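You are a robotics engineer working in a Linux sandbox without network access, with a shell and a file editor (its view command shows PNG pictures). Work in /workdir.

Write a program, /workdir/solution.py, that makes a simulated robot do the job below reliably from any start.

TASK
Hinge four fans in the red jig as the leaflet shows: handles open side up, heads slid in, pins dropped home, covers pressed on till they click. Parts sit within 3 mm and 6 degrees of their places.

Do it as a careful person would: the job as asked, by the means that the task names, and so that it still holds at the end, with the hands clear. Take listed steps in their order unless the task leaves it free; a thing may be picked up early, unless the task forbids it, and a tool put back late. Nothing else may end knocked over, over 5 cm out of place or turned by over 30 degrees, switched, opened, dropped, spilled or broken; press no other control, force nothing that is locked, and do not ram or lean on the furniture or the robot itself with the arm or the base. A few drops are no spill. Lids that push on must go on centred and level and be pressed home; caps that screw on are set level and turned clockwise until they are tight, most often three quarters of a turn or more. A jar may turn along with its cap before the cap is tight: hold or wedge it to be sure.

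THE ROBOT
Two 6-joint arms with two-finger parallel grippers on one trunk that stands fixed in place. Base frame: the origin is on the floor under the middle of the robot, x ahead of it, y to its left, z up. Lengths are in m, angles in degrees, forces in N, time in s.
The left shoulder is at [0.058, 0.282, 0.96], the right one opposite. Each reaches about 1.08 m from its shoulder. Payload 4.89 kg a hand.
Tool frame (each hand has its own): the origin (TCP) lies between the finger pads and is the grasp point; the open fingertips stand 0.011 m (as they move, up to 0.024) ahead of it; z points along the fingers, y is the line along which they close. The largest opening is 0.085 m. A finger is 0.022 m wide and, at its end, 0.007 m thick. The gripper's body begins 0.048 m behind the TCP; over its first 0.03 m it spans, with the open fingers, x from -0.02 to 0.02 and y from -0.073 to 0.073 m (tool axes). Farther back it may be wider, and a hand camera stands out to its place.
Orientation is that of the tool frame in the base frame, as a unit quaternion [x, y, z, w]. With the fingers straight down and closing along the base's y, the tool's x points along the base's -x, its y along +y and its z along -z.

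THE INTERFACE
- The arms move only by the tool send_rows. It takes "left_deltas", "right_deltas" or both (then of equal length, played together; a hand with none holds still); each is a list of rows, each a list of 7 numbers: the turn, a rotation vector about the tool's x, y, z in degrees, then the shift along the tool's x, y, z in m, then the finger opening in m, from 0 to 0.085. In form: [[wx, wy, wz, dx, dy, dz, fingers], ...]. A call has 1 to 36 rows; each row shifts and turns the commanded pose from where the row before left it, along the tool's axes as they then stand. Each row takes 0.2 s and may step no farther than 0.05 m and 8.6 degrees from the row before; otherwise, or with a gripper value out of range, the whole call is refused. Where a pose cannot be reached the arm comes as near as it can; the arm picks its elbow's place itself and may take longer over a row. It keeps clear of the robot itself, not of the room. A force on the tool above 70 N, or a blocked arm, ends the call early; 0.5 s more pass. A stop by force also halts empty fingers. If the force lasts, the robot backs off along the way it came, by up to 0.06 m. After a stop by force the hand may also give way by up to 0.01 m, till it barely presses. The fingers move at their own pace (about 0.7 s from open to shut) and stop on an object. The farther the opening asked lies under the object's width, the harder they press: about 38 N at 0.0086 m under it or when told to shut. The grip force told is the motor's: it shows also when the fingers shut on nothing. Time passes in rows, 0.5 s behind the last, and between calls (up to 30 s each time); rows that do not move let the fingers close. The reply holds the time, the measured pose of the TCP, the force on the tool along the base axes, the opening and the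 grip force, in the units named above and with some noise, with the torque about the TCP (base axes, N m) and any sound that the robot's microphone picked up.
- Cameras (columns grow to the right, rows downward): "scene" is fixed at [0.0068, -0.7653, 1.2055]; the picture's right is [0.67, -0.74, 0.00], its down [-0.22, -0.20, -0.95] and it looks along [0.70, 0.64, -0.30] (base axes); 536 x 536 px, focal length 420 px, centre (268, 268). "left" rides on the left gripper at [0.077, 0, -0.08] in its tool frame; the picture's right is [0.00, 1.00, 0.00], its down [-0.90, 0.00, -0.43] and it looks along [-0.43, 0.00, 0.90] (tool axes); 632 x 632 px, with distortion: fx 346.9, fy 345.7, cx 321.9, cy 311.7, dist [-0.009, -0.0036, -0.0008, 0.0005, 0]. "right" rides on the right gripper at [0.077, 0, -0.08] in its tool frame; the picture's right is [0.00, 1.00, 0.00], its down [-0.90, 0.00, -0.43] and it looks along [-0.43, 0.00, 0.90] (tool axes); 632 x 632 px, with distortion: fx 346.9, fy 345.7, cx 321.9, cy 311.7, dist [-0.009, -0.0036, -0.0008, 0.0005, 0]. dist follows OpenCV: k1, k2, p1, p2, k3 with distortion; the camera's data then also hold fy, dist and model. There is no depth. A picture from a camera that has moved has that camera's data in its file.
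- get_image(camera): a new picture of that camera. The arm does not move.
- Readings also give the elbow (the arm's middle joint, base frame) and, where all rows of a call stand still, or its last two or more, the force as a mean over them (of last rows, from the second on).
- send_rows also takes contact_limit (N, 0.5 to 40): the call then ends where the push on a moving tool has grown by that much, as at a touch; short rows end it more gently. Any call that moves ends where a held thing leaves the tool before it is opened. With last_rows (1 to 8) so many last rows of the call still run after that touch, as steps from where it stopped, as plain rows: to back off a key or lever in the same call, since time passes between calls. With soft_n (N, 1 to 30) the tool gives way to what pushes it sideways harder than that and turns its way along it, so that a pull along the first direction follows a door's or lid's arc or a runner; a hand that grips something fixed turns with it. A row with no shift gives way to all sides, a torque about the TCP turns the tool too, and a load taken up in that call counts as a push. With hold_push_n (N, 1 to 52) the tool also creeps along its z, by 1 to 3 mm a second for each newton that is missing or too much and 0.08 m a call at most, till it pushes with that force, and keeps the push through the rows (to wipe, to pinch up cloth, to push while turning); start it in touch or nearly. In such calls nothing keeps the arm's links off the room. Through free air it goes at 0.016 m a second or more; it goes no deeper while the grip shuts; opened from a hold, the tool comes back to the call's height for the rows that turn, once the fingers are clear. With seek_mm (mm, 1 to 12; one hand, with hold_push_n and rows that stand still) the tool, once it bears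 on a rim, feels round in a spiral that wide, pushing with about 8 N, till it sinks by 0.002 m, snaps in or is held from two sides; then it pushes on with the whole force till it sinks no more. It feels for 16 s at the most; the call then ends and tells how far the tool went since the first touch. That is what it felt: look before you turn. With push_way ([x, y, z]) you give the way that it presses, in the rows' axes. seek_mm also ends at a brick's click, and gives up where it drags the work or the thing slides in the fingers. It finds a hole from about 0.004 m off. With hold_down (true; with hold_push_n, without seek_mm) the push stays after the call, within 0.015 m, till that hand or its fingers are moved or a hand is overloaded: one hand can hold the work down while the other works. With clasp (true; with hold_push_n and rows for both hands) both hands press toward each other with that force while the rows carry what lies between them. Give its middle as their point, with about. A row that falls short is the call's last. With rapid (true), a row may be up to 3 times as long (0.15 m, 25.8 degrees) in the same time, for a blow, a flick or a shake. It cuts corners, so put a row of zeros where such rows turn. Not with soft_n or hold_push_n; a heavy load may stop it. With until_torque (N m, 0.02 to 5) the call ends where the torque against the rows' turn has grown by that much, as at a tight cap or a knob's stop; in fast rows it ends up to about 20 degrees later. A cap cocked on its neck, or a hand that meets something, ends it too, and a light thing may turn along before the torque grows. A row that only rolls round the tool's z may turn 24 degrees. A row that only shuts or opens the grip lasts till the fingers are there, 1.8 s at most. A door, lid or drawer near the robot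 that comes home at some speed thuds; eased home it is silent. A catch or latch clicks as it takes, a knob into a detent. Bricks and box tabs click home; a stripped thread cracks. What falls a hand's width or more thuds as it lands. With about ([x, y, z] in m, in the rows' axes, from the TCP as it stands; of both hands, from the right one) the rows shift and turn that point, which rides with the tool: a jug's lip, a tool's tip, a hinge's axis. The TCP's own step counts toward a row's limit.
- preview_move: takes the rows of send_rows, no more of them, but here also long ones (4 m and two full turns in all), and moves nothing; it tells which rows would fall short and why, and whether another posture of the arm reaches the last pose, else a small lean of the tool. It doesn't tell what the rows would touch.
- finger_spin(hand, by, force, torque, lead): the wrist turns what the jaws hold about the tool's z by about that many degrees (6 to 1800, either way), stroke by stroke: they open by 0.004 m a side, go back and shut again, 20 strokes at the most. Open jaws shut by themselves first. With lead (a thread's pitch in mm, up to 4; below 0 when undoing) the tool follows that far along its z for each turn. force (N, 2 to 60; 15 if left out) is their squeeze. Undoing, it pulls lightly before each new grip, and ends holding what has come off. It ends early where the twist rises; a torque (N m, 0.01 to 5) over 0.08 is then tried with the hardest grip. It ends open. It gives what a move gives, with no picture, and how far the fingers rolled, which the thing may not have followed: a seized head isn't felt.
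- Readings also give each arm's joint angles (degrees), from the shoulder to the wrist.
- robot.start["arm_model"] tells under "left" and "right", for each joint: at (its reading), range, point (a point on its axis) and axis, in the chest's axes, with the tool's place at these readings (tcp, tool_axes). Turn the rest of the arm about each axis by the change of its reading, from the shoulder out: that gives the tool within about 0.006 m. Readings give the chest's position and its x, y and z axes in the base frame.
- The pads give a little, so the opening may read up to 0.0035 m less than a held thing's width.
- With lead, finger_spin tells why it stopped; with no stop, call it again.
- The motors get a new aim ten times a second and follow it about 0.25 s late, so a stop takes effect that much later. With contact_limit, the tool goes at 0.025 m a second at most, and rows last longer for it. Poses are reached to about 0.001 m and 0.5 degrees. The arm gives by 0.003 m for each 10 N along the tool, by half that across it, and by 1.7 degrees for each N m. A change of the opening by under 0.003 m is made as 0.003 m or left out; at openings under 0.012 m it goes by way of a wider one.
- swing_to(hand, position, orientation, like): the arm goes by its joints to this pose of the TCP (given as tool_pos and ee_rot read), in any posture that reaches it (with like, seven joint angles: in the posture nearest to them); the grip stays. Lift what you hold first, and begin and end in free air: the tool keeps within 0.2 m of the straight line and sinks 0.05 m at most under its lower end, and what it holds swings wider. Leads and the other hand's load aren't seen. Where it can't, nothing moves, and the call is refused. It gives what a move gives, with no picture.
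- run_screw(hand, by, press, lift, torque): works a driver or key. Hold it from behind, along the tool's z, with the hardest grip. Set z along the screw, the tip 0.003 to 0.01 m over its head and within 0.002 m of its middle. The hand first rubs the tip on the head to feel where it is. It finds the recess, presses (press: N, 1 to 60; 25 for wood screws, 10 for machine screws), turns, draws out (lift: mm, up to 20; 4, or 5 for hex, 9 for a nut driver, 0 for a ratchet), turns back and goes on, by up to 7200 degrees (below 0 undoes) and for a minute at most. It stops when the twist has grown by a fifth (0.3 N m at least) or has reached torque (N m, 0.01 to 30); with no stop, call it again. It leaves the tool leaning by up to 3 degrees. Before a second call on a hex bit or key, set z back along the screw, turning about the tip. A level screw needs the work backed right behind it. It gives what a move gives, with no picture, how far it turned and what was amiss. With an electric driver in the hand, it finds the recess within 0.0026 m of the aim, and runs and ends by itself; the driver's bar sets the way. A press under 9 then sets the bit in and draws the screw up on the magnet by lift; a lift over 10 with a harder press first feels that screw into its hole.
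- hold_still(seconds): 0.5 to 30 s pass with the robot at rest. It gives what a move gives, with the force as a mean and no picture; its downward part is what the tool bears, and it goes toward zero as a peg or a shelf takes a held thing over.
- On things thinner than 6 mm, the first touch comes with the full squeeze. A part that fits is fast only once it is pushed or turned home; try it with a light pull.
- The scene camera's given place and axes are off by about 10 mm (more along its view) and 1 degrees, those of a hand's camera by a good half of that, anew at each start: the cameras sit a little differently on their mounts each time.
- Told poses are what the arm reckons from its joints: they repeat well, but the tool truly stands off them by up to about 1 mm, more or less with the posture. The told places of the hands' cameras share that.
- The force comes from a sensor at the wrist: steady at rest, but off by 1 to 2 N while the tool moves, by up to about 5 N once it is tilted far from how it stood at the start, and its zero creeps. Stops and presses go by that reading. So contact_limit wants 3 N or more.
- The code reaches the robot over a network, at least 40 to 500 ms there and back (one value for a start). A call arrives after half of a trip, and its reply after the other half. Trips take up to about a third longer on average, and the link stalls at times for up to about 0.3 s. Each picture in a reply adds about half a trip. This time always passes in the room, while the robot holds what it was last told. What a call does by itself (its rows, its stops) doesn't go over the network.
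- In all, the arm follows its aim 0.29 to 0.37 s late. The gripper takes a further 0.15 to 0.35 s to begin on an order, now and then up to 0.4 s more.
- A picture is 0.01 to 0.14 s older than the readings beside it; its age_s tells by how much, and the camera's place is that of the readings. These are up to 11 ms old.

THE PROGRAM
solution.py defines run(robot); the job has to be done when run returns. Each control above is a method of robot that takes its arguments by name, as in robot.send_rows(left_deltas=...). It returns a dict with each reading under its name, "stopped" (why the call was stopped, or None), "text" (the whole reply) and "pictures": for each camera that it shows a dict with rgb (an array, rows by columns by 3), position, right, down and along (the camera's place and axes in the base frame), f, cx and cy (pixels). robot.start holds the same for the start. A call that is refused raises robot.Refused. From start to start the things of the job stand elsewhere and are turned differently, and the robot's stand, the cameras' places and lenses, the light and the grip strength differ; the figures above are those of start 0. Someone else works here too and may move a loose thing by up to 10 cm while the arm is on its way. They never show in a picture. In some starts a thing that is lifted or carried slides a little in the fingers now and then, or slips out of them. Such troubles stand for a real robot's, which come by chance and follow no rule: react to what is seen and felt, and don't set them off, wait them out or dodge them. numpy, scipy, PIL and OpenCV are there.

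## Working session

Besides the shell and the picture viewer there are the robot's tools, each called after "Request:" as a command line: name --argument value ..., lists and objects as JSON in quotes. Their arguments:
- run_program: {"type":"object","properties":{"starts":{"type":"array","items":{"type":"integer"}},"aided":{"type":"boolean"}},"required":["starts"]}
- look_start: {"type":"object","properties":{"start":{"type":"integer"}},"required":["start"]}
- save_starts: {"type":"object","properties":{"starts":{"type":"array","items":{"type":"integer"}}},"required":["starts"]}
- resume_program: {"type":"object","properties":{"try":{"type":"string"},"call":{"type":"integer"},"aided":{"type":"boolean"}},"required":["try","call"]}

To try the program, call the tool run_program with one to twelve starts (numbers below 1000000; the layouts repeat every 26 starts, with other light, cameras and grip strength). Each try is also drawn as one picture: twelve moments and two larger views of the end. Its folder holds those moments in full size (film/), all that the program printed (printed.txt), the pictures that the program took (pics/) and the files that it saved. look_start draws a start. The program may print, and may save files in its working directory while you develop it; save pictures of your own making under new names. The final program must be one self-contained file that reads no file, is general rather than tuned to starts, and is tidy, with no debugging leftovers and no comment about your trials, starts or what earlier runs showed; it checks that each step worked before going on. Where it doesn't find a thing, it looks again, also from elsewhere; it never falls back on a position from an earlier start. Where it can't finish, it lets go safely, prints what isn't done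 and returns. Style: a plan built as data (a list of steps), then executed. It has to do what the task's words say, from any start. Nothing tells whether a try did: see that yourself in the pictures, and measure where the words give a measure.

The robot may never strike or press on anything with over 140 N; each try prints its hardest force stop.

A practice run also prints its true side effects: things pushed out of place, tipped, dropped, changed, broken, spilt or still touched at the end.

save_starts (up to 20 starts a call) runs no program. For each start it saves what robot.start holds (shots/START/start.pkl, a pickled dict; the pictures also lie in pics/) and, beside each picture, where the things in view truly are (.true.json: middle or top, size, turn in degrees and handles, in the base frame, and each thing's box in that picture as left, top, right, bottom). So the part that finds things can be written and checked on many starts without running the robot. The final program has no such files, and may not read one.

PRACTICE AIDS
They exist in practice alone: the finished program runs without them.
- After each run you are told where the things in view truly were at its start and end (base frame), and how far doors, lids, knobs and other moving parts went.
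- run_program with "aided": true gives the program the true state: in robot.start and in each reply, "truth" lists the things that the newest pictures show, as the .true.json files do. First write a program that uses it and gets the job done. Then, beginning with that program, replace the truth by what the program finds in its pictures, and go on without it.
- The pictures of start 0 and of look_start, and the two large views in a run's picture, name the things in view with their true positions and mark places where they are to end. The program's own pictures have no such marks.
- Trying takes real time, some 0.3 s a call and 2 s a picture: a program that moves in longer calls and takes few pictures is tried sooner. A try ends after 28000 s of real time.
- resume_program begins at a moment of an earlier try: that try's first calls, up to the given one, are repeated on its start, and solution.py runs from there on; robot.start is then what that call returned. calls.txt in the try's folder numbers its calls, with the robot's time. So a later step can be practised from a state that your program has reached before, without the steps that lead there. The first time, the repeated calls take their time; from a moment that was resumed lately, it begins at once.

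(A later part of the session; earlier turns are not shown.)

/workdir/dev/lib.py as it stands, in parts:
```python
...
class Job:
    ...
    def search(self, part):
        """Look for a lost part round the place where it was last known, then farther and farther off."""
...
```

```bash
cd /workdir; cat src/e_parts.py
```

```text
# ---------------------------------------------------------------------------- the parts

PLAY = 10.0     # the fingers open this much wider than a part

Leg = namedtuple('Leg', 'offset force short')       # of the way into a seat: how hard, and how short it may stop
Start = namedtuple('Start', 'pose play dislike')    # a part is gripped as if it lay in this pose


@dataclass(eq=False)
class Hold:
    """The tool's pose in the frame of a part, and the part's width between the pads."""
    pose: np.ndarray
    width: float
    dislike: float = 0.0
    shallow: bool = False

    @property
    def tips(self):
        """The corners of the fingertips in the tool frame."""
        return np.array([(x, y, fingertip(self.width)) for x in (-PAD, PAD) for y in (-self.width / 2, self.width / 2)])

    def balls(self, play=0.0, back=0.0):
        """Balls in the part's frame that fill the hand, opened by the play and drawn back."""
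        balls = hand_balls(self.width + play)
        return np.c_[apply(self.pose @ shift(z=-back), balls[:, :3]), balls[:, 3]]

    @cached_property
    def sweep(self):
        """The same as the hand comes in and shuts."""
        return np.vstack([self.balls(), self.balls(PLAY), self.balls(PLAY, 25)])


def holds(places, width, depths, tilts):
    """Grips from above across the y axis of each place, with the pads' lowest corner at each depth under it."""
    found = []
    for place, (rank, depth), tilt, flip in product(places, enumerate(depths), sorted(set(tilts)), (0, 180)):
        sine, cosine = abs(np.sin(np.radians(tilt))), np.cos(np.radians(tilt))
        inset = min(PAD, depth / max(2 * sine, 1e-6))
        tips = shift(np.sign(tilt) * (inset - PAD), 0, (depth - inset * sine) / cosine - fingertip(width))
        pose = place @ pointing(0, tilt) @ tips @ turn(Z, flip)
        found.append(Hold(pose, width, 3 * rank + (place[0, 3] / 28) ** 2, depth < 3))
    return found


def both_ways(*angles):
    return [sign * angle for angle in angles for sign in (1, -1)]


def bar(x, y, start, end, radius):
    """Distance from a round-ended bar along x, below zero inside."""
    return np.hypot(x - np.clip(x, start, end), y) - radius


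def lattice(shape, step):
    return np.vstack([box.lattice(step) for box in shape.solids])


class Part:
    """A part in the pose in which it was last seen. Each kind of part tells:

    marks, face, size, turns  light and dark marks on a level face, its middle and size, the turns to try
    supply, height, stand     where such parts are laid out (x, y, half sizes), how high, and on what
    distance, slack, good     from how far to look, how far a guess may be off, the score of a true fit
    shiny, is_faint           whether its edges may fail to show, and whether they are too blurred to measure
    cue, cell, outline        for one astray: the layer in which it stands out, how finely to look, its edges
    twins, perches            the turns that leave it looking alike, and how it may come to lie on a handle
    middle, hull, rests       its middle, points that fill it, how it lies on the bench (the usual way first)
    holds, creep              how it is gripped, and how far it mostly slides and pitches between the pads
    seat, spins, most_drop    its place on the handle, the turns that suit it, from how high it may fall in
    entry, legs, nudges       from where it goes in, along which way, and the shifts to try if it jams
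    tolerance, seated_slack   how far off its seat it may then lie, and how far off a guess may be there
    forces, press_from        the forces to try in pressing it home, and the height from which to come down
    """
    stand, perches, spins, most_drop, creep = (), (), (0,), 0.0, (3.0, 5.0)
    cue, cell, twins, seated_slack, shiny, is_faint = 'pale', 2.5, grid(roll=(0, 180)), None, False, False
    nudges = (0, 0), (0, 0), (0, 0.8), (0, -0.8), (0.8, 0), (-0.8, 0)

    def __init__(self, pose):
        self.pose, self.lane = pose, None
        self.astray, self.lost = False, False               # found away from its place; not found yet
        self.missed, self.searches, self.drags = [], 0, 0   # holds that failed; how often sought and moved

    def boxes(self, margin=0.0):
        return [box.moved(self.pose, margin) for box in self.shape.solids]

    @property
    def centre(self):
        return apply(self.pose, self.middle)

    @classmethod
    def fitted(cls, pose, views, screens=(), slack=None):
        """The fit from this pose or, if that is poor, from the likeliest one close by."""
        pivot = levelled(pose, cls.middle)
        found = fit(cls.shape, pose, views, slack or cls.slack, screens=screens, pivot=pivot)
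        if found.score > cls.good:
            return found
        moves = grid(span(4.5, 1.5), span(4.5, 1.5), yaw=span(6, 2))
        near = hunt(cls.shape, pose, views, pivot @ moves @ inverse(pivot))
        again = fit(cls.shape, near, views, slack or cls.slack, screens=screens, pivot=pivot)
        return again if again.merit > found.merit else found

    def refitted(self, views, screens, slack):
        return self.fitted(self.pose, views, screens, slack)

    @classmethod
    def stands(cls, parts):
        """Boxes round what the parts are laid out on."""
        return [box.moved(part.pose) for part in parts for box in cls.stand]

    @staticmethod
    def is_genuine(pose, views, seats):
        """Whether edges that fit this pose are truly those of such a part."""
        return True

    def slides(self, ways):
        """Along which of the ways the part follows a finger that bears on it."""
        return True

    def plainest(self, pose):
        """Of the poses that are the same for such a part, the one to go by."""
        return pose

    def starts(self):
        """Ways to come at the part, the plainest first."""
        return [Start(self.pose @ turn(Z, spin), play, abs(spin) / 50 + (play < PLAY))
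                for play in (PLAY, 4.0) for spin in self.spins]

    def sits_in(self, seat):
        """Whether the part lies in the seat, if perhaps not yet pressed home."""
        face = shift(*self.face)
        return all(np.abs(twist(inverse(seat @ face) @ self.pose @ face)) < self.tolerance)

    def detours(self, end):
        """Ways to the end over the jig, as lists of poses: lengthwise, so that a fall does not upset the part."""
        if abs(self.pose[1, 3] - end[1, 3]) < 70:
            return []
        quarter = 90 * np.sign(wrap(heading(self.pose) - heading(end)) or 1)
        return [[shift(y=y - end[1, 3]) @ end @ turn(Z, sign * quarter)
                 for y in (np.clip(self.pose[1, 3], -230, 230), end[1, 3])] for sign in (1, -1)]


class Handle(Part):
    name = 'handle'
    shape = outline = handle_shape()
    twins = np.array([turn(axis, 180) for axis in (NONE, X, Y, Z)])
    hull, middle = lattice(shape, 14), (0, 0, HANDLE_TOP / 2)
    face, size, turns = (0, 0, HANDLE_TOP), 62, range(0, 360, 5)
    supply, height = (80, 370, 230, 200), 0.0
    distance, slack, good = 320, (3, 3, 0.7, 0.3, 0.3, 4), 0.75
    rests = ORIGIN, shift(z=10.5) @ turn(X, 90)
    holds = (holds(grid((-24, 0, 22), z=[HANDLE_TOP - 8]), 21, (12, 5), both_ways(0, 12, 24, 33, 41, 48))
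             + holds(grid((-24, 0, 22), z=[HANDLE_TOP / 2], roll=(90, -90)), HANDLE_TOP, (6, 1), both_ways(0, 20, 40))
             + holds(grid((-24, 0, 22), z=[8], roll=[180]), 21, [8], both_ways(0, 20, 40)))
    seat, tolerance, entry = ORIGIN, (1.8, 1.8, 1.8, 2, 2, 2), shift(z=24)
    legs = Leg(shift(z=15), 10, 2), Leg(shift(z=-1), 10, 7.5)

    @staticmethod
    def marks(x, y):
        top, hole = bar(x, y, -46, 46, 10.5), bar(x, y, HINGE_X, HINGE_X, 3.9)
        return np.select([hole < 0, (np.abs(x + 18) < 33) & (np.abs(y) < 4.3), top < 0, top < 4], [-3, -1.2, 1, -0.4])

    def refitted(self, views, screens, slack):
        """One that is astray is taken to lie the other way up where the pictures clearly say so."""
        same = super().refitted(views, screens, slack)
        if not self.astray:
            return same
        over = self.fitted(self.pose @ about(self.middle, turn(X, 180)), views, screens, slack)
        return over if over.score > same.score - 0.03 and over.merit > same.merit + 12 * len(views) else same

    def starts(self):
        """Beyond the reach of a square grip the hand leans sideways, and the jaws roll the handle square."""
        point = np.add(self.middle, 4 * self.pose[2, :3])
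        leans = [Start(self.pose @ about(point, turn(X, lean)), PLAY + 0.55 * abs(lean), (lean / 12) ** 2)
                 for lean in both_ways(7, 13, 18, 23, 28, 33)]
        return super().starts() + leans


class Head(Part):
    name = 'head'
    shape = outline = head_shape()
    twins = np.array([spin @ flip for spin in grid(pitch=range(0, 360, 30)) for flip in Part.twins])
    hull, middle = lattice(shape, 14), (0, 0, 0)
    face, size, turns = LUG_HOLE, 22, range(0, 360, 15)
    supply, height = (20, -320, 170, 150), 32.0
    stand = [Box((-68, -50, -32), (60, 50, -26)), Box((-50, -4, -32), (-34, 13, -8))]
    distance, slack, good = 280, (3, 3, 1, 0.5, 2, 8), 0.6
    rests = shift(z=DRUM) @ turn(Y, -24.4), shift(z=27.5) @ turn(X, 90), shift(z=DRUM)
    holds = (holds(grid(pitch=range(-180, 180, 9)) @ shift(z=10), 55, (12, 3), [0])
             + holds(grid(pitch=(0, 45, 90, 135)) @ turn(X, 90) @ shift(z=21), 2 * DRUM, [8], both_ways(0, 25))
             + holds(grid(pitch=(0, 45, 90, 135)) @ turn(X, -90) @ shift(z=21), 2 * DRUM, [8], both_ways(0, 25)))
    seat, tolerance = shift(HINGE_X - LUG_HOLE[0], -LUG_HOLE[1], 19.3), (1.4, 1.4, 1.8, 4, 4, 4)
    entry = shift(24, 0, 20)
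    legs = Leg(shift(24, 0, 12), 6, 2), Leg(shift(24, 0, 0.5), 6, 1.5), Leg(shift(-3, 0, 0.5), 5, 4.2)

    @staticmethod
    def marks(x, y):
        lug, hole = bar(x, y, 0, 12, 7.0), np.hypot(x, y)
        return np.select([hole < 2.2, hole < 3.4, lug < 0, (lug < 7) & (x < 6)], [-14, 0, 1, -0.25])

    @classmethod
    def fitted(cls, pose, views, screens=(), slack=None):
        swung = hunt(cls.shape, pose, views, about(LUG_HOLE, grid(yaw=span(30, 1.5))))
        fits = [super(Head, cls).fitted(guess, views, screens, slack) for guess in (pose, swung)]
        return max(fits, key=lambda found: found.score)

    def detours(self, end):
        """Behind the handles, over the rails."""
        return [[shift(8, np.clip(self.pose[1, 3], -215, 215) - end[1, 3]) @ end, shift(8) @ end]]


class Pin(Part):
    name, shape, outline = 'pin', pin_shape('grey'), pin_shape('streak')
    cue, cell, shiny = 'steel', 1.25, True
    perches = [(shift(z=10), grid(z=np.arange(-10, 20))),
               (shift(2, 0, 2) @ turn(Y, 90), grid(span(1, 1), span(6, 1.5), np.arange(-10, 7, 2), span(45, 5)))]
    hull, middle = lattice(shape, 4), (0, 0, -PIN_LENGTH / 2)
    face, size, turns = NONE, 10, [0]
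    supply, height = (-125, 0, 70, 200), 36.0
    stand = [Box((-21, -16, -36), (21, 16, -18))]
    distance, slack, good = 210, (2, 2, 0.7, 1, 1, 1), 0.45
    rests = shift(z=3.5) @ turn(Y, -87), shift(z=PIN_LENGTH)
    holds = (holds([shift(z=-1.25)], 7, (13.5, 6, 2), both_ways(0, 8, 16, 30))
             + holds([shift(z=-2.5) @ turn(Y, 90)], 7, (5, 1.8), (0, 15, 28, 40, 52))
             + holds(grid(z=(-2.5, -9), pitch=[90]), 7, [0.7], [0])
             + holds(grid(z=(-15.5, -20, -25, -33), pitch=[90]), 4, (1.2, 0.3), both_ways(0, 10, 20))
             + holds(grid(y=(0, 5, -5, 8, -8), z=[-16], pitch=[90]) @ turn(Z, 90), PIN_LENGTH, [0.5], [0])
             + holds(grid(z=[-16], pitch=[90]) @ turn(Z, 90), PIN_LENGTH, [0.8], both_ways(4, 8)))
    seat, spins, most_drop = shift(HINGE_X, 0, HANDLE_TOP), sorted(range(-180, 180, 30), key=abs), 18.0
    entry, legs = shift(z=PIN_LENGTH + 7), (Leg(shift(z=PIN_LENGTH + 1.5), 6, 2), Leg(ORIGIN, 5, 2.5))
    nudges = (0, 0), (0, 0), (1.8, 0), (-1.8, 0), (3.6, 0), (-3.6, 0), (0, 1.8), (0, -1.8)
    tolerance, creep, forces, press_from = (2, 2, 20, 8, 8, 360), (0.1, 0.2), (8, 20), 22

    @staticmethod
    def marks(x, y):
        return np.select([np.hypot(x, y) < 3.3, np.hypot(x, y) < 4.5, np.hypot(x, y) < 9], [1, 0, -0.2])

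    @property
    def is_faint(self):
        """When it lies, its glint and its shadow blur its outline."""
        return abs(self.pose[2, 2]) < 0.8

    def starts(self):
        """In a tight place the hand leans a little about the shank."""
        return super().starts() + [Start(self.pose @ turn(Z, spin), 4.0, 2.0) for spin in both_ways(7, 12, 20)]

    @classmethod
    def stands(cls, parts):
        """The block lies along the row of pins."""
        x, y, _ = max((a.centre - b.centre for a, b in product(parts, parts)), key=np.linalg.norm, default=Y)
        along = turn(Z, np.degrees(np.arctan2(y, x)))
        return [box.moved(shift(*part.pose[:3, 3]) @ along) for part in parts for box in cls.stand]

    @staticmethod
    def is_genuine(pose, views, seats):
        """Shadows, print, white rims and empty holes have such outlines too. A standing pin shows steel on top only."""
        stands, cue = pose[2, 2] > 0.8, 'steel' if pose[2, 3] > 12 else 'glint'
        points = apply(pose, np.outer(np.linspace(-1, 2 - PIN_LENGTH, 1 if stands else 15), Z))
        steel = []
        for view in views:
            pixels = view.project(points[None])
            worth = sample(view.layer(cue), pixels) * (stands | (sample(view.layer('red'), pixels) < 225))
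            steel += list(worth[0, view.shows(points)])
        return sum(steel) > 0.3 * len(steel) and all(apart(pose, seat)[0] > 3.5 for seat in seats)

    @classmethod
    def head_first(cls, pose, views):
        """The pose of a lying pin, turned end for end if the pictures show it clearly wider at its tip."""
        axis, wider = apply(pose, np.outer(span(PIN_LENGTH / 2 + 3, 0.5), Z) + cls.middle), 0
        for view in views:
            side = unit(np.cross(pose[:3, 2], axis - view.pose[:3, 3]))
            steel = sample(view.layer('steel'), view.project(axis + np.multiply.outer(both_ways(2.8, 5.5), side)))
            wider = wider + view.shows(axis) * (steel[:2].mean(0) - steel[2:].mean(0)) / len(views)
        wider = uniform_filter(wider, 3)
        return pose @ about(cls.middle, turn(X, 180 * (wider[:15].max() > wider[-15:].max() + 0.1)))

    def slides(self, ways):
        """Drawn sideways, it rolls out from under the finger."""
        return np.abs(unit(ways) @ unit(self.pose[:3, 2] * (1, 1, 0))) > 0.9

    def plainest(self, pose):
        """The pin is round, so its x axis is set upwards when it lies and ahead when it stands."""
        x, y, _ = pose[0 if abs(pose[2, 2]) > 0.9 else 2, :3]
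        return pose @ turn(Z, np.degrees(np.arctan2(y, x)))

    @staticmethod
    def shows_flush(view, seat):
        """Whether the hole at the seat is filled by a pin's head, with nothing lying round it."""
        points = apply(seat, np.array([arc(NONE, radius, 36)[0] for radius in (0.8, 1.6, 2.4, 6.5)]))
        grey, shown = sample(view.layer('grey'), view.project(points)), view.shows(points)
        if not shown[:-1].all():
            return False
        inside, round_it = grey[:-1], grey[-1, shown[-1]]
        white = np.median(round_it)
        return np.percentile(inside, 20) > 0.42 * white and round_it.min() > 0.7 * white

    def detours(self, end):
        """Along the front of the jig and up beside the lane, never over a handle's open slot."""
        beside = 0.0 if abs(end[1, 3]) < 90 else np.sign(end[1, 3]) * 172
        places = [(-85, self.pose[1, 3]), (-85, beside)] * int(self.pose[0, 3] < -66) + [(35, beside)]
        return [[shift(*np.subtract(place, end[:2, 3])) @ end for place in places]]


class Cover(Part):
    name = 'cover'
    shape = outline = cover_shape()
    perches = [(shift(z=2), grid(span(42, 3), span(12, 2), yaw=span(24, 3))),
               *[(shift(y=30) @ turn(Z, yaw), grid(span(42, 6), span(51, 3), yaw=span(15, 3)))
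                 for yaw in (60, 90, 120)]]
    hull, middle = lattice(shape, 14), (0, 0, -1.5)
    face, size, turns = NONE, 68, range(-90, 90, 5)
    supply, height = (-80, 330, 110, 180), 17.0
    stand = [Box((-48, -34, -17), (48, 34, -11)),
             Box((-48, -34, -17), (-28, 34, -3)), Box((28, -34, -17), (48, 34, -3))]
    distance, slack, good = 300, (3, 3, 0.7, 0.3, 0.3, 4), 0.75
    rests = shift(z=6),
    holds = (holds(grid((-26, 0, 26)), 20.4, (8.5, 5, 2.3), both_ways(0, 10, 22, 35))
             + holds(grid((-26, 0, 26), z=[-3], roll=[180]), 20.4, (5, 2.3), both_ways(0, 10, 22)))
    seat, tolerance, most_drop = shift(z=HANDLE_TOP + 3), (2, 1.5, 4, 6, 4, 2), 9.0
    seated_slack, forces, press_from = (2, 2, 2, 2, 2, 3), (30, 50), 10
    entry, legs = shift(0, -24, 20), (Leg(shift(z=20), 6, 2), Leg(shift(z=9), 6, 2), Leg(ORIGIN, 4, 2.6))

    @staticmethod
    def marks(x, y):
        top = bar(x, y, -46, 46, 10.3)
        return np.select([top < 0, top < 2, top < 10], [1, 0, -1])

    @staticmethod
    def is_genuine(pose, views, seats):
        """A bare handle has the same outline, but its slot shows dark along the middle."""
        points = apply(pose, [[(x, y, -1.5) for x in both_ways(*range(20, 47, 3))] for y in (0, 6.5, -6.5)])
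        ratios = []
        for view in views:
            middle, *sides = sample(view.layer('grey'), view.project(points)) + 1
            ratios += list((middle / np.max(sides, 0))[view.shows(points).all(0)])
        return len(ratios) > 0 and np.percentile(ratios, 25) > 0.78

    def sits_in(self, seat):
        """With its rib in the handle's slot it may lie well short of its place, and can be slid there."""
        return super().sits_in(seat @ shift(np.clip((inverse(seat) @ self.pose)[0, 3], -30, 0)))

    def plainest(self, pose):
        return pose @ turn(Z, 180 * (pose[:3, 0] @ self.pose[:3, 0] < 0))


KINDS = Handle, Head, Pin, Cover
```

```bash
cd /workdir; cat src/b_shapes.py src/c_vision.py
```

```text
# ---------------------------------------------------------------------------- the things' shapes

FRONT, BACK, NOT_BACK, ALWAYS = (0.18, 2), (-2, -0.03), (-0.03, 2), (-2, 2)
GRAZING, NOT_END_ON = (-0.05, 0.05), (-0.96, 0.96)


class Shape:
    """What a camera sees of a thing: points on its edges, in the thing's own frame.

    Each point has the edge's direction (none on a curved face, where the edge is the
    skyline) and the way to the brighter side (none if unknown). It shows while, for each
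    of its two faces, the cosine between the normal and the way to the camera is within limits.
    """

    def __init__(self, layer, solids, screens=()):
        self.layer, self.solids, self.screens = layer, list(solids), list(screens)
        self.table = np.zeros((0, 19))

    def add(self, points, along, bright, face=NONE, limits=ALWAYS, other=NONE, other_limits=ALWAYS):
        columns = points, along, bright, face, limits, other, other_limits
        rows = np.hstack([np.broadcast_to(column, (len(points), np.shape(column)[-1])) for column in columns])
        self.table = np.vstack([self.table, rows])

    def line(self, a, b, count, *looks):
        self.add(*straight(a, b, count), *looks)

    def rim(self, points, along, face, other, pale=True):
        """An edge between two faces: a skyline while one of them shows, a crease while both do."""
        self.add(points, along, -other * pale, other, BACK, face, NOT_BACK)
        self.add(points, along, -face * pale, face, BACK, other, FRONT)
        self.add(points, along, (face - other) * pale, face, FRONT, other, FRONT)

    def seen_from(self, eye, up):
        """Points, their edges' directions and bright sides that show from the eye, with the light from above."""
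        points, along, bright, face, limits, other, other_limits = np.split(self.table, [3, 6, 9, 12, 14, 17], axis=1)
        ray, shown = unit(eye - points), np.ones(len(points), bool)
        for normal, (least, most) in ((face, limits.T), (other, other_limits.T)):
            cosine = (ray * normal).sum(1)
            shown &= (cosine > least) & (cosine < most)
        for box in self.screens:
            shown[shown] = ~box.hides(eye, points[shown])
        along = np.where(along.any(1, keepdims=True), along, np.cross(face, ray))
        crease = (limits[:, 0] == FRONT[0]) & (other_limits[:, 0] == FRONT[0])
        bright = bright * np.where(crease, np.round(bright @ up), 1)[:, None]
        return points[shown], along[shown], bright[shown]


def straight(a, b, count):
    """Points and directions along a line."""
    a, b = np.array(a, float), np.array(b, float)
    return a + np.outer((np.arange(count) + 0.5) / count, b - a), np.tile(unit(b - a), (count, 1))


def arc(centre, radius, count, start=0.0, end=360.0, u=X, v=Y):
    """Points, directions and outward normals along an arc in the plane of u and v."""
    angle = np.radians(start + (end - start) * (np.arange(count) + 0.5) / count)[:, None]
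    out = np.cos(angle) * u + np.sin(angle) * v
    return np.array(centre) + radius * out, np.cos(angle) * v - np.sin(angle) * u, out


def rounded(middle, radius, straights, start):
    """The same round a half-round end on the +x side of the middle, with straight sides back to start."""
    x, y, z = middle
    pieces = [arc(middle, radius, 12, -90, 90)]
    for side in (1, -1):
        points, along = straight((start, y + side * radius, z), (x, y + side * radius, z), straights)
        pieces.append((points, along, np.tile(side * Y, (straights, 1))))
    return [np.vstack(piece) for piece in zip(*pieces)]


def stadium(half_length, radius, z):
    """The same round a bar with two half-round ends."""
    half = rounded((half_length - radius, 0, z), radius, 8, 0)
    return [np.vstack([piece, piece * (-1, -1, 1)]) for piece in half]


LANES = (135.0, 45.0, -45.0, -135.0)     # pocket centres along the jig's y
PLATE = Box((-65.6, -184.5, 0), (143.4, 184.5, 6))
POCKET_FLOOR, WALL_TOP = 15.0, 28.0
HANDLE_TOP, HINGE_X = 39.3, 46.0         # the handle's top face and its pin hole
LUG_HOLE = np.array([-42.5, 4.6, 8.0])   # from the middle of the head's drum
DRUM = 28.0
PIN_LENGTH = 32.0
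BOLTS = [Box((x - 6, y - 6, 6), (x + 6, y + 6, 8), radius=6) for x in (-40, 30) for y in (-90, 90)]


def jig_shape():
    """Origin on the bench under the middle of the pockets, x towards the rails."""
    walls = []
    for y in LANES:
        walls += [Box((-64, y + s * 11, 0), (57, y + s * 20, WALL_TOP)) for s in (1, -1)]
        walls += [Box((-64, y - 20, 0), (-57, y + 20, WALL_TOP)), Box((57, y - 20, 0), (61, y + 20, 22)),
                  Box((63, y + 23.5, 0), (142, y + 29.5, 16)), Box((63, y - 32.5, 0), (142, y - 38.5, 16))]
    jig = Shape('red', [PLATE] + walls, [wall.moved(ORIGIN, -0.6) for wall in walls])
    (near, right, _), (far, left, top) = PLATE.low, PLATE.high
    jig.line((near, right, top), (near, left, top), 30, X, -X, BACK)
    jig.line((far, right, top), (far, left, top), 30, -X, X, BACK)
    for s in (1, -1):
        jig.line((near, s * left, top), (far, s * left, top), 20, -s * Y, s * Y, BACK)
    for y in LANES:
        for s in (1, -1):
            for offset, z, *looks in ((20, WALL_TOP, Z, s * Y, FRONT), (20, WALL_TOP, -s * Y, s * Y, BACK),
                                      (20, top, s * Y, s * Y, FRONT), (11, 26.5, Z, -s * Y, FRONT)):
                jig.line((-57, y + s * offset, z), (57, y + s * offset, z), 10, *looks)
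            jig.line((57, y + s * 13, WALL_TOP), (57, y + s * 20, WALL_TOP), 2, -X)
            inner, outer = y - 4.5 + s * 28, y - 4.5 + s * 34
            for offset, z, *looks in ((outer, 16, Z, s * Y, FRONT), (outer, top, s * Y, s * Y, FRONT),
                                      (inner, 14.5, Z, -s * Y, FRONT), (inner, top, -s * Y, -s * Y, FRONT)):
                jig.line((63, offset, z), (142, offset, z), 6, *looks)
        for x, half, z, *looks in ((-64.1, 20, WALL_TOP, X), (-64.1, 20, top, -X, -X, FRONT),
                                   (-57, 10, 26.5, Z, X, FRONT), (61, 20, 22, -X), (61, 20, top, X, X, FRONT)):
            jig.line((x, y - half, z), (x, y + half, z), 6, *looks)
    return jig


def handle_shape():
    """Origin under its middle, x towards the fork, z to the open side."""
    fork, floor, ceiling = 35.0, 11.1, 27.5
    handle = Shape('grey', [Box((-56.5, -10.5, 0), (56.5, 10.5, HANDLE_TOP), radius=10.5)],
                   [Box((-46, -10, 0.6), (fork - 0.5, 10, 38.7)), Box((fork, -7, 0.6), (53, 7, floor - 0.6)),
                    Box((fork, -7, ceiling + 0.6), (53, 7, 38.7))])
    for z, face in ((HANDLE_TOP, Z), (0.4, -Z)):
        points, along, out = stadium(56.4, 10.5, z)
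        handle.rim(points, along, face, out)
    for z, face in ((floor, Z), (ceiling, -Z)):
        points, along, out = rounded((HINGE_X, 0, z), 10.5, 2, fork)
        handle.rim(points[::2], along[::2], face, out[::2])
    for x, heights, start in ((-46, np.linspace(4, 35, 6), 90), (46, (3, 8, 31, 36), -90)):
        for z in heights:
            points, _, out = arc((x, 0, z), 10.5, 31, start, start + 180)
            handle.add(points, NONE, -out, out, GRAZING, Z, NOT_END_ON)
    handle.add(*arc((HINGE_X, 0, HANDLE_TOP), 3.9, 16), Z, FRONT)
    for s in (1, -1):
        handle.rim(*straight((fork, s * 10.5, floor), (fork, s * 10.5, ceiling), 5), s * Y, X)
        handle.line((-50.9, s * 4.3, HANDLE_TOP), (15, s * 4.3, HANDLE_TOP), 12, s * Y, Z, FRONT)
    handle.line((-50.9, -3, HANDLE_TOP), (-50.9, 3, HANDLE_TOP), 4, -X, Z, FRONT)
    handle.line((15, -3, HANDLE_TOP), (15, 3, HANDLE_TOP), 4, X, Z, FRONT)
    return handle


def head_shape():
    """Origin in the middle of the drum, which lies along y with the grille at +y; the lug points along -x."""
    x, y, z = LUG_HOLE
    drum = Box((-DRUM, -DRUM, -27.5), (DRUM, DRUM, 27.5), turn(X, 90), DRUM)
    head = Shape('grey', [drum, Box((-50.2, y - 7.6, -z), (-20, y + 7.6, z), radius=7.5)],
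                 [Box((-19, -26, -19), (19, 26, 19), turn(Y, angle)) for angle in (0, 30, 60)]
                 + [Box((-47, y - 6, 0.5 - z), (-20, y + 6, z - 0.5))])
    for along_drum in np.linspace(-16, 16, 9):
        points, _, out = arc((0, along_drum, 0), DRUM + 0.2, 72, u=X, v=Z)
        head.add(points, NONE, -out, out, GRAZING, Y, NOT_END_ON)
    points, along, out = arc((0, 20.1, 0), DRUM + 0.2, 36, u=X, v=Z)
    head.add(points, along, -Y, out, (0.3, 2))
    for s, radius, end in ((1, 26.4, 27.6), (-1, 24.9, -26.9)):
        for rim, distance, limits in ((radius, end, (-0.7, -0.03)), (radius + 0.6, end - s, (0.1, 0.7)),
                                      (DRUM, s * 22.5, (0.7, 2)), (DRUM, s * 22.5, (-2, -0.7))):
            points, along, out = arc((0, distance, 0), rim, 36, u=X, v=Z)
            if limits[0] > 0:
                head.add(points, along, -out, s * Y, limits, out, BACK)
            else:
                head.add(points, along, -s * Y, s * Y, limits, out, NOT_BACK)
    for s in (1, -1):
        head.add(*arc((x, y, s * z), 2.5, 14), s * Z, FRONT)
        points, along, out = (piece * (-1, 1, 1) for piece in rounded((-x, y, s * z), 7.6, 5, 31))
        head.rim(points, along, s * Z, out)
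    return head


def cover_shape():
    """Origin in the middle of its top face; underneath it has a rib."""
    cover = Shape('grey', [Box((-56.5, -10.3, -3), (56.5, 10.3, 0), radius=10.3), Box((-15, -3.8, -6), (15, 3.8, -3))],
                  [Box((-50, -9, -2.2), (50, 9, -0.4))])
    for z, face in ((0.0, Z), (-2.6, -Z)):
        points, along, out = stadium(55.9, 10.2, z)
        cover.add(points, along, NONE, out, BACK, face, NOT_BACK)
    for s in (1, -1):
        for z, limits in ((-6, ALWAYS), (-3, FRONT)):
            cover.line((-14, s * 3.8, z), (14, s * 3.8, z), 7, NONE, s * Y, limits, -Z, FRONT)
            cover.line((s * 14.7, -3, z), (s * 14.7, 3, z), 2, NONE, s * X, limits, -Z, FRONT)
    return cover


def pin_shape(layer):
    """Origin in the middle of its head's top, the shank along -z. Being shiny, it has no bright side in grey."""
    pin = Shape(layer, [Box((-3.5, -3.5, -2.5), (3.5, 3.5, 0), radius=3.5),
                        Box((-2, -2, -PIN_LENGTH), (2, 2, -2.5), radius=2)], [Box((-2.3, -2.3, -2), (2.3, 2.3, -0.5))])
    pale = layer != 'grey'
    points, along, out = arc((0, 0, -0.3), 3.3, 20)
    pin.add(points, along, -out * pale, Z, FRONT, out, BACK if pale else ALWAYS)
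    pin.add(points, along, -Z * pale, Z, (-2, FRONT[0]), out, (0.4, 2))
    for radius, top, bottom, count in ((3.3, -0.7, -2.2, 6), (1.9, -5, -28, 12), (1.3, -30.9, -31.1, 2)):
        for z in np.linspace(top, bottom, count):
            points, _, out = arc((0, 0, z), radius, 63)
            pin.add(points, NONE, -out * pale, out, GRAZING, Z, NOT_END_ON)
    points, along, out = arc((0, 0, 0.5 - PIN_LENGTH), 0.9, 8)
    pin.add(points, along, Z * pale, out, (0.25, 2))
    return pin


JIG = jig_shape()
BENCH_EDGE = -175.0

# What stands about the jig and is to be left alone.
SURROUNDINGS = [
    Box((BENCH_EDGE, -2000, -40), (1500, 2000, 0)),                                 # the bench
    Box((-4, -182, 0), (8, 250, 305), shift(174, 0, 4) @ turn(Y, 30)),              # the leaflet
    Box((174, -178, 0), (370, 246, 9)),                                             # its foot
    Box((-26, 564, 0), (46, 674, 165)), Box((-14, 577, 165), (34, 684, 278)),       # the spray bottle
    Box((305, 250, 0), (390, 450, 20)), Box((415, -600, 0), (600, 600, 270)),       # boxes and cartons
    Box((165, 520, 0), (370, 770, 65)),                                             # finished fans
    Box((250, -400, 0), (440, -170, 28)),                                           # the scale
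]


# ---------------------------------------------------------------------------- pictures

def fingertip(gap):
    """How far the fingertips stand ahead of the TCP at this opening."""
    return np.sqrt(57.5 ** 2 - (gap / 2 - 5.5) ** 2) - 33.0


def finger_boxes(gap):
    """Boxes round the palm, the fingers and their links, in the tool frame."""
    inner, tip = gap / 2, fingertip(gap)
    link = shift(0, 13, -77.5) @ turn(X, -np.degrees(np.arcsin((inner - 5.5) / 57.5)))
    finger = [Box((-12, inner, tip - 38), (12, inner + 13, tip + 0.5)),
              Box((-15, inner - 1, tip - 62), (15, inner + 33, tip - 33)),
              Box((-20, -7, 0), (20, 7, 64), link),
              Box((-13, inner + 19, -95), (13, max(inner + 33, 64), tip - 44))]
    return finger + [box.moved(turn(Z, 180)) for box in finger] + [Box((-38, -38, -130), (38, 38, -63))]


def redness(rgb):
    return np.clip((rgb[..., 0] - rgb[..., 1:].max(2)) / (rgb[..., 0] + 25) * 5 - 0.6, 0, 1)


def paleness(rgb):
    """From 0 on the mat and the jig to 1 on white and grey plastic."""
    pale = cv2.GaussianBlur(rgb[..., ::2].min(2), (0, 0), 1)
    return np.clip(np.log2(np.maximum(pale, 70) / 70), 0, 1)


def standing_out(rgb):
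    """How much brighter and how much darker than its ground a narrow thing is, unless it is red; and the ground."""
    ground = cv2.medianBlur(rgb.astype(np.uint8), 25).astype(np.float32)
    ratio = np.log((cv2.GaussianBlur(rgb, (0, 0), 0.7) + 25) / (ground + 25))
    return *(np.clip((sign * ratio).max(2) / 0.3 - 0.2, 0, 1) * (1 - redness(rgb)) for sign in (1, -1)), ground


def streaks(rgb):
    return 40 * np.maximum(*standing_out(rgb)[:2])


def steeliness(rgb):
    """1 on narrow things that are bright on a dark ground or dark on a white one."""
    brighter, darker, ground = standing_out(rgb)
    return np.maximum(brighter, darker * (ground.min(2) > 165))


LAYERS = {'red': lambda rgb: rgb[..., 0].copy(), 'grey': lambda rgb: rgb.mean(2), 'redness': redness,
          'pale': paleness, 'streak': streaks, 'steel': steeliness, 'glint': lambda rgb: standing_out(rgb)[0]}


def sample(picture, pixels):
    pixels = pixels.astype(np.float32)
    return cv2.remap(picture, pixels[..., 0], pixels[..., 1], cv2.INTER_LINEAR)


class View:
    """One picture of a hand's camera."""

    def __init__(self, picture, arm):
        axes = np.column_stack([picture['right'], picture['down'], picture['along']])
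        self.told = arm.placed(picture['position'], Rotation.from_matrix(axes))
        if arm.mount is None:
            arm.mount = inverse(arm.pose) @ self.told
        self.arm, self.tool, self.rgb = arm, self.told @ inverse(arm.mount), np.asarray(picture['rgb'])
        self.fingers = [box.moved(self.tool, 0.5) for box in finger_boxes(arm.width)]
        self.focal = np.array([picture['f'], picture.get('fy', picture['f'])])
        self.centre = np.array([picture['cx'], picture['cy']])
        self.lens = np.array(picture.get('dist', np.zeros(5)), float)
        self.layers = {}

    @property
    def pose(self):
        return self.told @ self.arm.mount_error

    def project(self, points):
        pose = self.pose
        local = (points - pose[:3, 3]) @ pose[:3, :3]
        depth = np.maximum(local[..., 2], 1e-3)
        x, y = np.clip(local[..., 0] / depth, -2, 2), np.clip(local[..., 1] / depth, -2, 2)
        k1, k2, p1, p2, k3 = self.lens
        r2 = x * x + y * y
        gain = 1 + r2 * (k1 + r2 * (k2 + r2 * k3))
        bent = np.stack([x * gain + 2 * p1 * x * y + p2 * (r2 + 2 * x * x),
                         y * gain + 2 * p2 * x * y + p1 * (r2 + 2 * y * y)], -1)
        return bent * self.focal + self.centre

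    def shows(self, points, screens=()):
        """Which of the points lie in the picture, with neither the fingers nor a screen before them."""
        pixels, eye = self.project(points), self.pose[:3, 3]
        shown = ((pixels > 6) & (pixels < np.array(self.rgb.shape[1::-1]) - 7)).all(-1)
        for box in self.fingers + list(screens):
            shown &= ~box.hides(eye, points)
        return shown

    def free_of(self, boxes):
        """A picture that is 1 where neither the fingers nor any of the boxes show, else 0."""
        free = np.ones(self.rgb.shape[:2], np.float32)
        for box in self.fingers + boxes:
            points = box.lattice(box.radius / 2 or 100)
            points = points[apply(inverse(self.pose), points)[:, 2] > 1]
            if len(points):
                cv2.fillConvexPoly(free, cv2.convexHull(self.project(points).astype(np.int32)), 0.0)
        return free

    def layer(self, name):
        if name not in self.layers:
            self.layers[name] = LAYERS[name](self.rgb.astype(np.float32))
        return self.layers[name]

    def edges(self, shape, pose, screens=()):
        """The shape's edge points that show, with their pixels, normals in the picture and bright sides."""
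        points, along, bright = shape.seen_from(apply(inverse(pose), self.pose[:3, 3]), pose[2, :3])
        points, along, bright = apply(pose, points), along @ pose[:3, :3].T, bright @ pose[:3, :3].T
        shown = self.shows(points, screens)
        points, along, bright = points[shown], along[shown], bright[shown]
        pixels = self.project(points)
        normals = unit(self.project(points + 0.1 * along) - pixels) @ np.array([[0.0, 1.0], [-1.0, 0.0]])
        sides = np.sign(((self.project(points + 0.1 * bright) - pixels) * normals).sum(1))
        return points, pixels, normals, sides

    def nearest_edges(self, name, pixels, normals, sides, reach):
        """Offset and contrast of the best brightness step along each normal, and where all is glaring white."""
        steps = np.arange(-reach - 1, reach + 1.01, 0.5)
        line = pixels[:, None] + steps[:, None] * normals[:, None]
        across = (normals[:, ::-1] * (1, -1))[:, None]
        spots = [(line + k * across).astype(np.float32) for k in (-1, 0, 1)]
        profile = sum(cv2.remap(self.layer(name), s[..., 0], s[..., 1], cv2.INTER_CUBIC) for s in spots) / 3
        slope = profile[:, 2:] - profile[:, :-2]
        slope = np.where(sides[:, None] == 0, np.abs(slope), slope * sides[:, None])
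        before, at, after = slope[:, :-2], slope[:, 1:-1], slope[:, 2:]
        worth = np.where((at >= before) & (at > after), np.sqrt(np.maximum(at, 0)), 0)
        worth = worth * np.exp(-0.5 * (steps[2:-2] / reach) ** 2)
        best = np.arange(len(pixels)), worth.argmax(1)
        bend = np.minimum(before[best] - 2 * at[best] + after[best], -1e-6)
        offsets = steps[2:-2][best[1]] + np.clip(0.25 * (before[best] - after[best]) / bend, -0.5, 0.5)
        return offsets, np.where(worth[best] > 0, at[best], 0), profile.min(1) > 238


class Fit(namedtuple('Fit', 'pose score count')):
    """A pose, the share of the shape's edge points that have an edge under them, and how many points show."""

    @property
    def merit(self):
        return (self.score - 0.4) * self.count


LEAST_CONTRAST = 4.0


def fit(shape, pose, views, slack, reaches=(4, 3, 2, 1.5, 1.5), screens=(), pivot=ORIGIN):
    """Move the shape until its edges lie on those in the pictures.

    slack tells how far it may be off, along and about the axes of the pivot, a frame that rides on the shape.
    """
    start, stiffness = pose @ pivot, 1 / np.array(slack, float) ** 2
    score = count = 0
    for reach in reaches:
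        axes, rows = pose @ pivot, [np.zeros((0, 9))]
        for view in views:
            points, pixels, normals, sides = view.edges(shape, pose, screens)
            if len(points):
                pull = np.stack([((view.project(points + 0.1 * axis) - pixels) * normals).sum(1) * 10
                                 for axis in axes[:3, :3].T], 1)
                rows.append(np.column_stack([pull, np.radians(np.cross(apply(inverse(axes), points), pull)),
                                             *view.nearest_edges(shape.layer, pixels, normals, sides, reach)]))
        rows = np.vstack(rows)
        slopes, offsets, found, glare = rows[:, :6], rows[:, 6], rows[:, 7] > LEAST_CONTRAST, rows[:, 8] > 0
        drift, step = twist(inverse(start) @ axes), np.zeros(6)
        for width in (1.0, 0.5, 0.25, 0.2, 0.2):
            weights = found / (1 + ((offsets - slopes @ step) / (width * reach)) ** 2)
            step = np.linalg.solve(slopes.T @ (slopes * weights[:, None]) + np.diag(stiffness),
                                   slopes.T @ (weights * offsets) - stiffness * drift)
        pose = axes @ frame(step[:3], step[3:]) @ inverse(pivot)
        near = np.maximum(0.7, 0.3 * np.linalg.norm(slopes[:, :3], axis=1))
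        hits = found & (np.abs(offsets - slopes @ step) < near)
        count = (hits | ~glare).sum()
        score = hits.sum() / max(count, 20)
    if len(views) > 1 and count > 70 * len(views) and 0.45 < score < 0.8:
        # The arm knows its place to about a millimetre, so a large thing may lie a little differently in each picture.
        singles = [fit(shape, pose, [view], np.repeat([1.0, 0.1], 3), (3, 2, 1.5), screens, pivot) for view in views]
        score = max(score, np.mean([single.score * single.count for single in singles]) * len(views) / count - 0.1)
    return Fit(pose, score, count)


def hunt(shape, pose, views, moves, blur=2.0, screens=()):
    """The pose after that one of the moves which lays the shape best on the pictures' edges."""
    total = np.zeros(len(moves))
    for view in views:
        points, _, normals, sides = view.edges(shape, pose, screens)
        if not len(points):
            continue
        few = slice(None, None, 1 + len(points) // 250)
        soft = cv2.GaussianBlur(view.layer(shape.layer), (0, 0), blur)
        pixels = view.project(apply(pose @ moves, apply(inverse(pose), points[few])))
        slope = sum(sample(cv2.Sobel(soft, -1, 1 - k, k, scale=blur / 8), pixels) * normals[few, k] for k in (0, 1))
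        total += np.tanh(np.where(sides[few] == 0, np.abs(slope), slope * sides[few]) / 12).sum(1)
    return pose @ moves[total.argmax()]


class Sheet:
    """A level sheet of square cells, onto which pictures are laid."""

    def __init__(self, middle, half_x, half_y, cell):
        self.cell = cell
        x, y = np.meshgrid(span(half_x, cell), span(half_y, cell))
        self.points = np.stack([x, y, 0 * x], -1) + middle

    def laid(self, view, name):
        """The layer seen from straight above, and where the picture has it."""
        pixels = view.project(self.points)
        return sample(view.layer(name), pixels), sample(view.free_of([]), pixels) > 0.99


def rotated(pattern, angle):
    middle = (np.array(pattern.shape[::-1]) - 1) / 2
    return cv2.warpAffine(pattern, cv2.getRotationMatrix2D(tuple(middle), -angle, 1), pattern.shape[::-1])
```

```bash
cd /workdir; cat > dev/hs.py <<'E'
import re,glob,numpy as np
rows=[]
for f in sorted(glob.glob('runs/03[3-8]*/out.txt')):
    step=''
    for l in open(f):
        if 'STEP' in l: step=' '.join(l.split()[3:5])
        m=re.search(r'see handle v(\d+) \[([^\]]*)\] d \[([^\]]*)\] sc ([\d.]+) (\d+)',l)
        if m and step.split()[1]!='handle':
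            p=np.array(m[2].split(),float); d=np.array(m[3].split(),float)
            lane=min((135,45,-45,-135),key=lambda y:abs(y-p[1]))
            hole=np.array([p[0]+46*np.cos(np.radians(p[5]))-46,p[1]-lane+46*np.sin(np.radians(p[5]))])
            rows.append((f.split('/')[1],step,int(m[1]),float(m[4]),int(m[5]),hole,p[5],np.abs(d).max()))
print(len(rows))
for step in sorted({r[1] for r in rows}):
    R=[r for r in rows if r[1]==step and r[7]>0]
    print(step,len(R),'count pct',np.percentile([r[4] for r in R],[0,2,10,50,90]),'hole err',np.percentile([np.abs(r[5]).max() for r in R],[50,90,98,100]).round(1),'yaw',np.percentile([abs(r[6]) for r in R],[50,90,98,100]))
for r in rows:
    if r[7]>0 and (np.abs(r[5]).max()>1.6 or abs(r[6])>1.2): print(r[:5],r[5].round(1),r[6])
E
python3 dev/hs.py
```

```text
1012
mount cover 174 count pct [15.   19.46 39.   52.   63.7 ] hole err [0.6 0.9 1.1 1.4] yaw [0.2 0.5 0.6 0.6]
mount head 338 count pct [21. 39. 45. 63. 75.] hole err [0.6 0.9 1.1 1.2] yaw [0.1 0.3 0.5 1. ]
mount pin 168 count pct [28. 73. 82. 87. 96.] hole err [0.6 0.9 1.2 3.6] yaw [0.1 0.4 0.6 3.3]
press_home pin 167 count pct [ 81.    87.32  91.   104.   106.  ] hole err [0.6 0.8 1.  1.2] yaw [0.2 0.5 0.6 0.6]
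('038_start69', 'mount pin', 107, 0.9, 29) [ 2.9 -3.5] -3.3
('038_start69', 'mount pin', 108, 0.97, 29) [ 2.8 -3.4] -2.7
('038_start69', 'mount pin', 109, 0.86, 28) [ 3.  -3.6] -2.9
```

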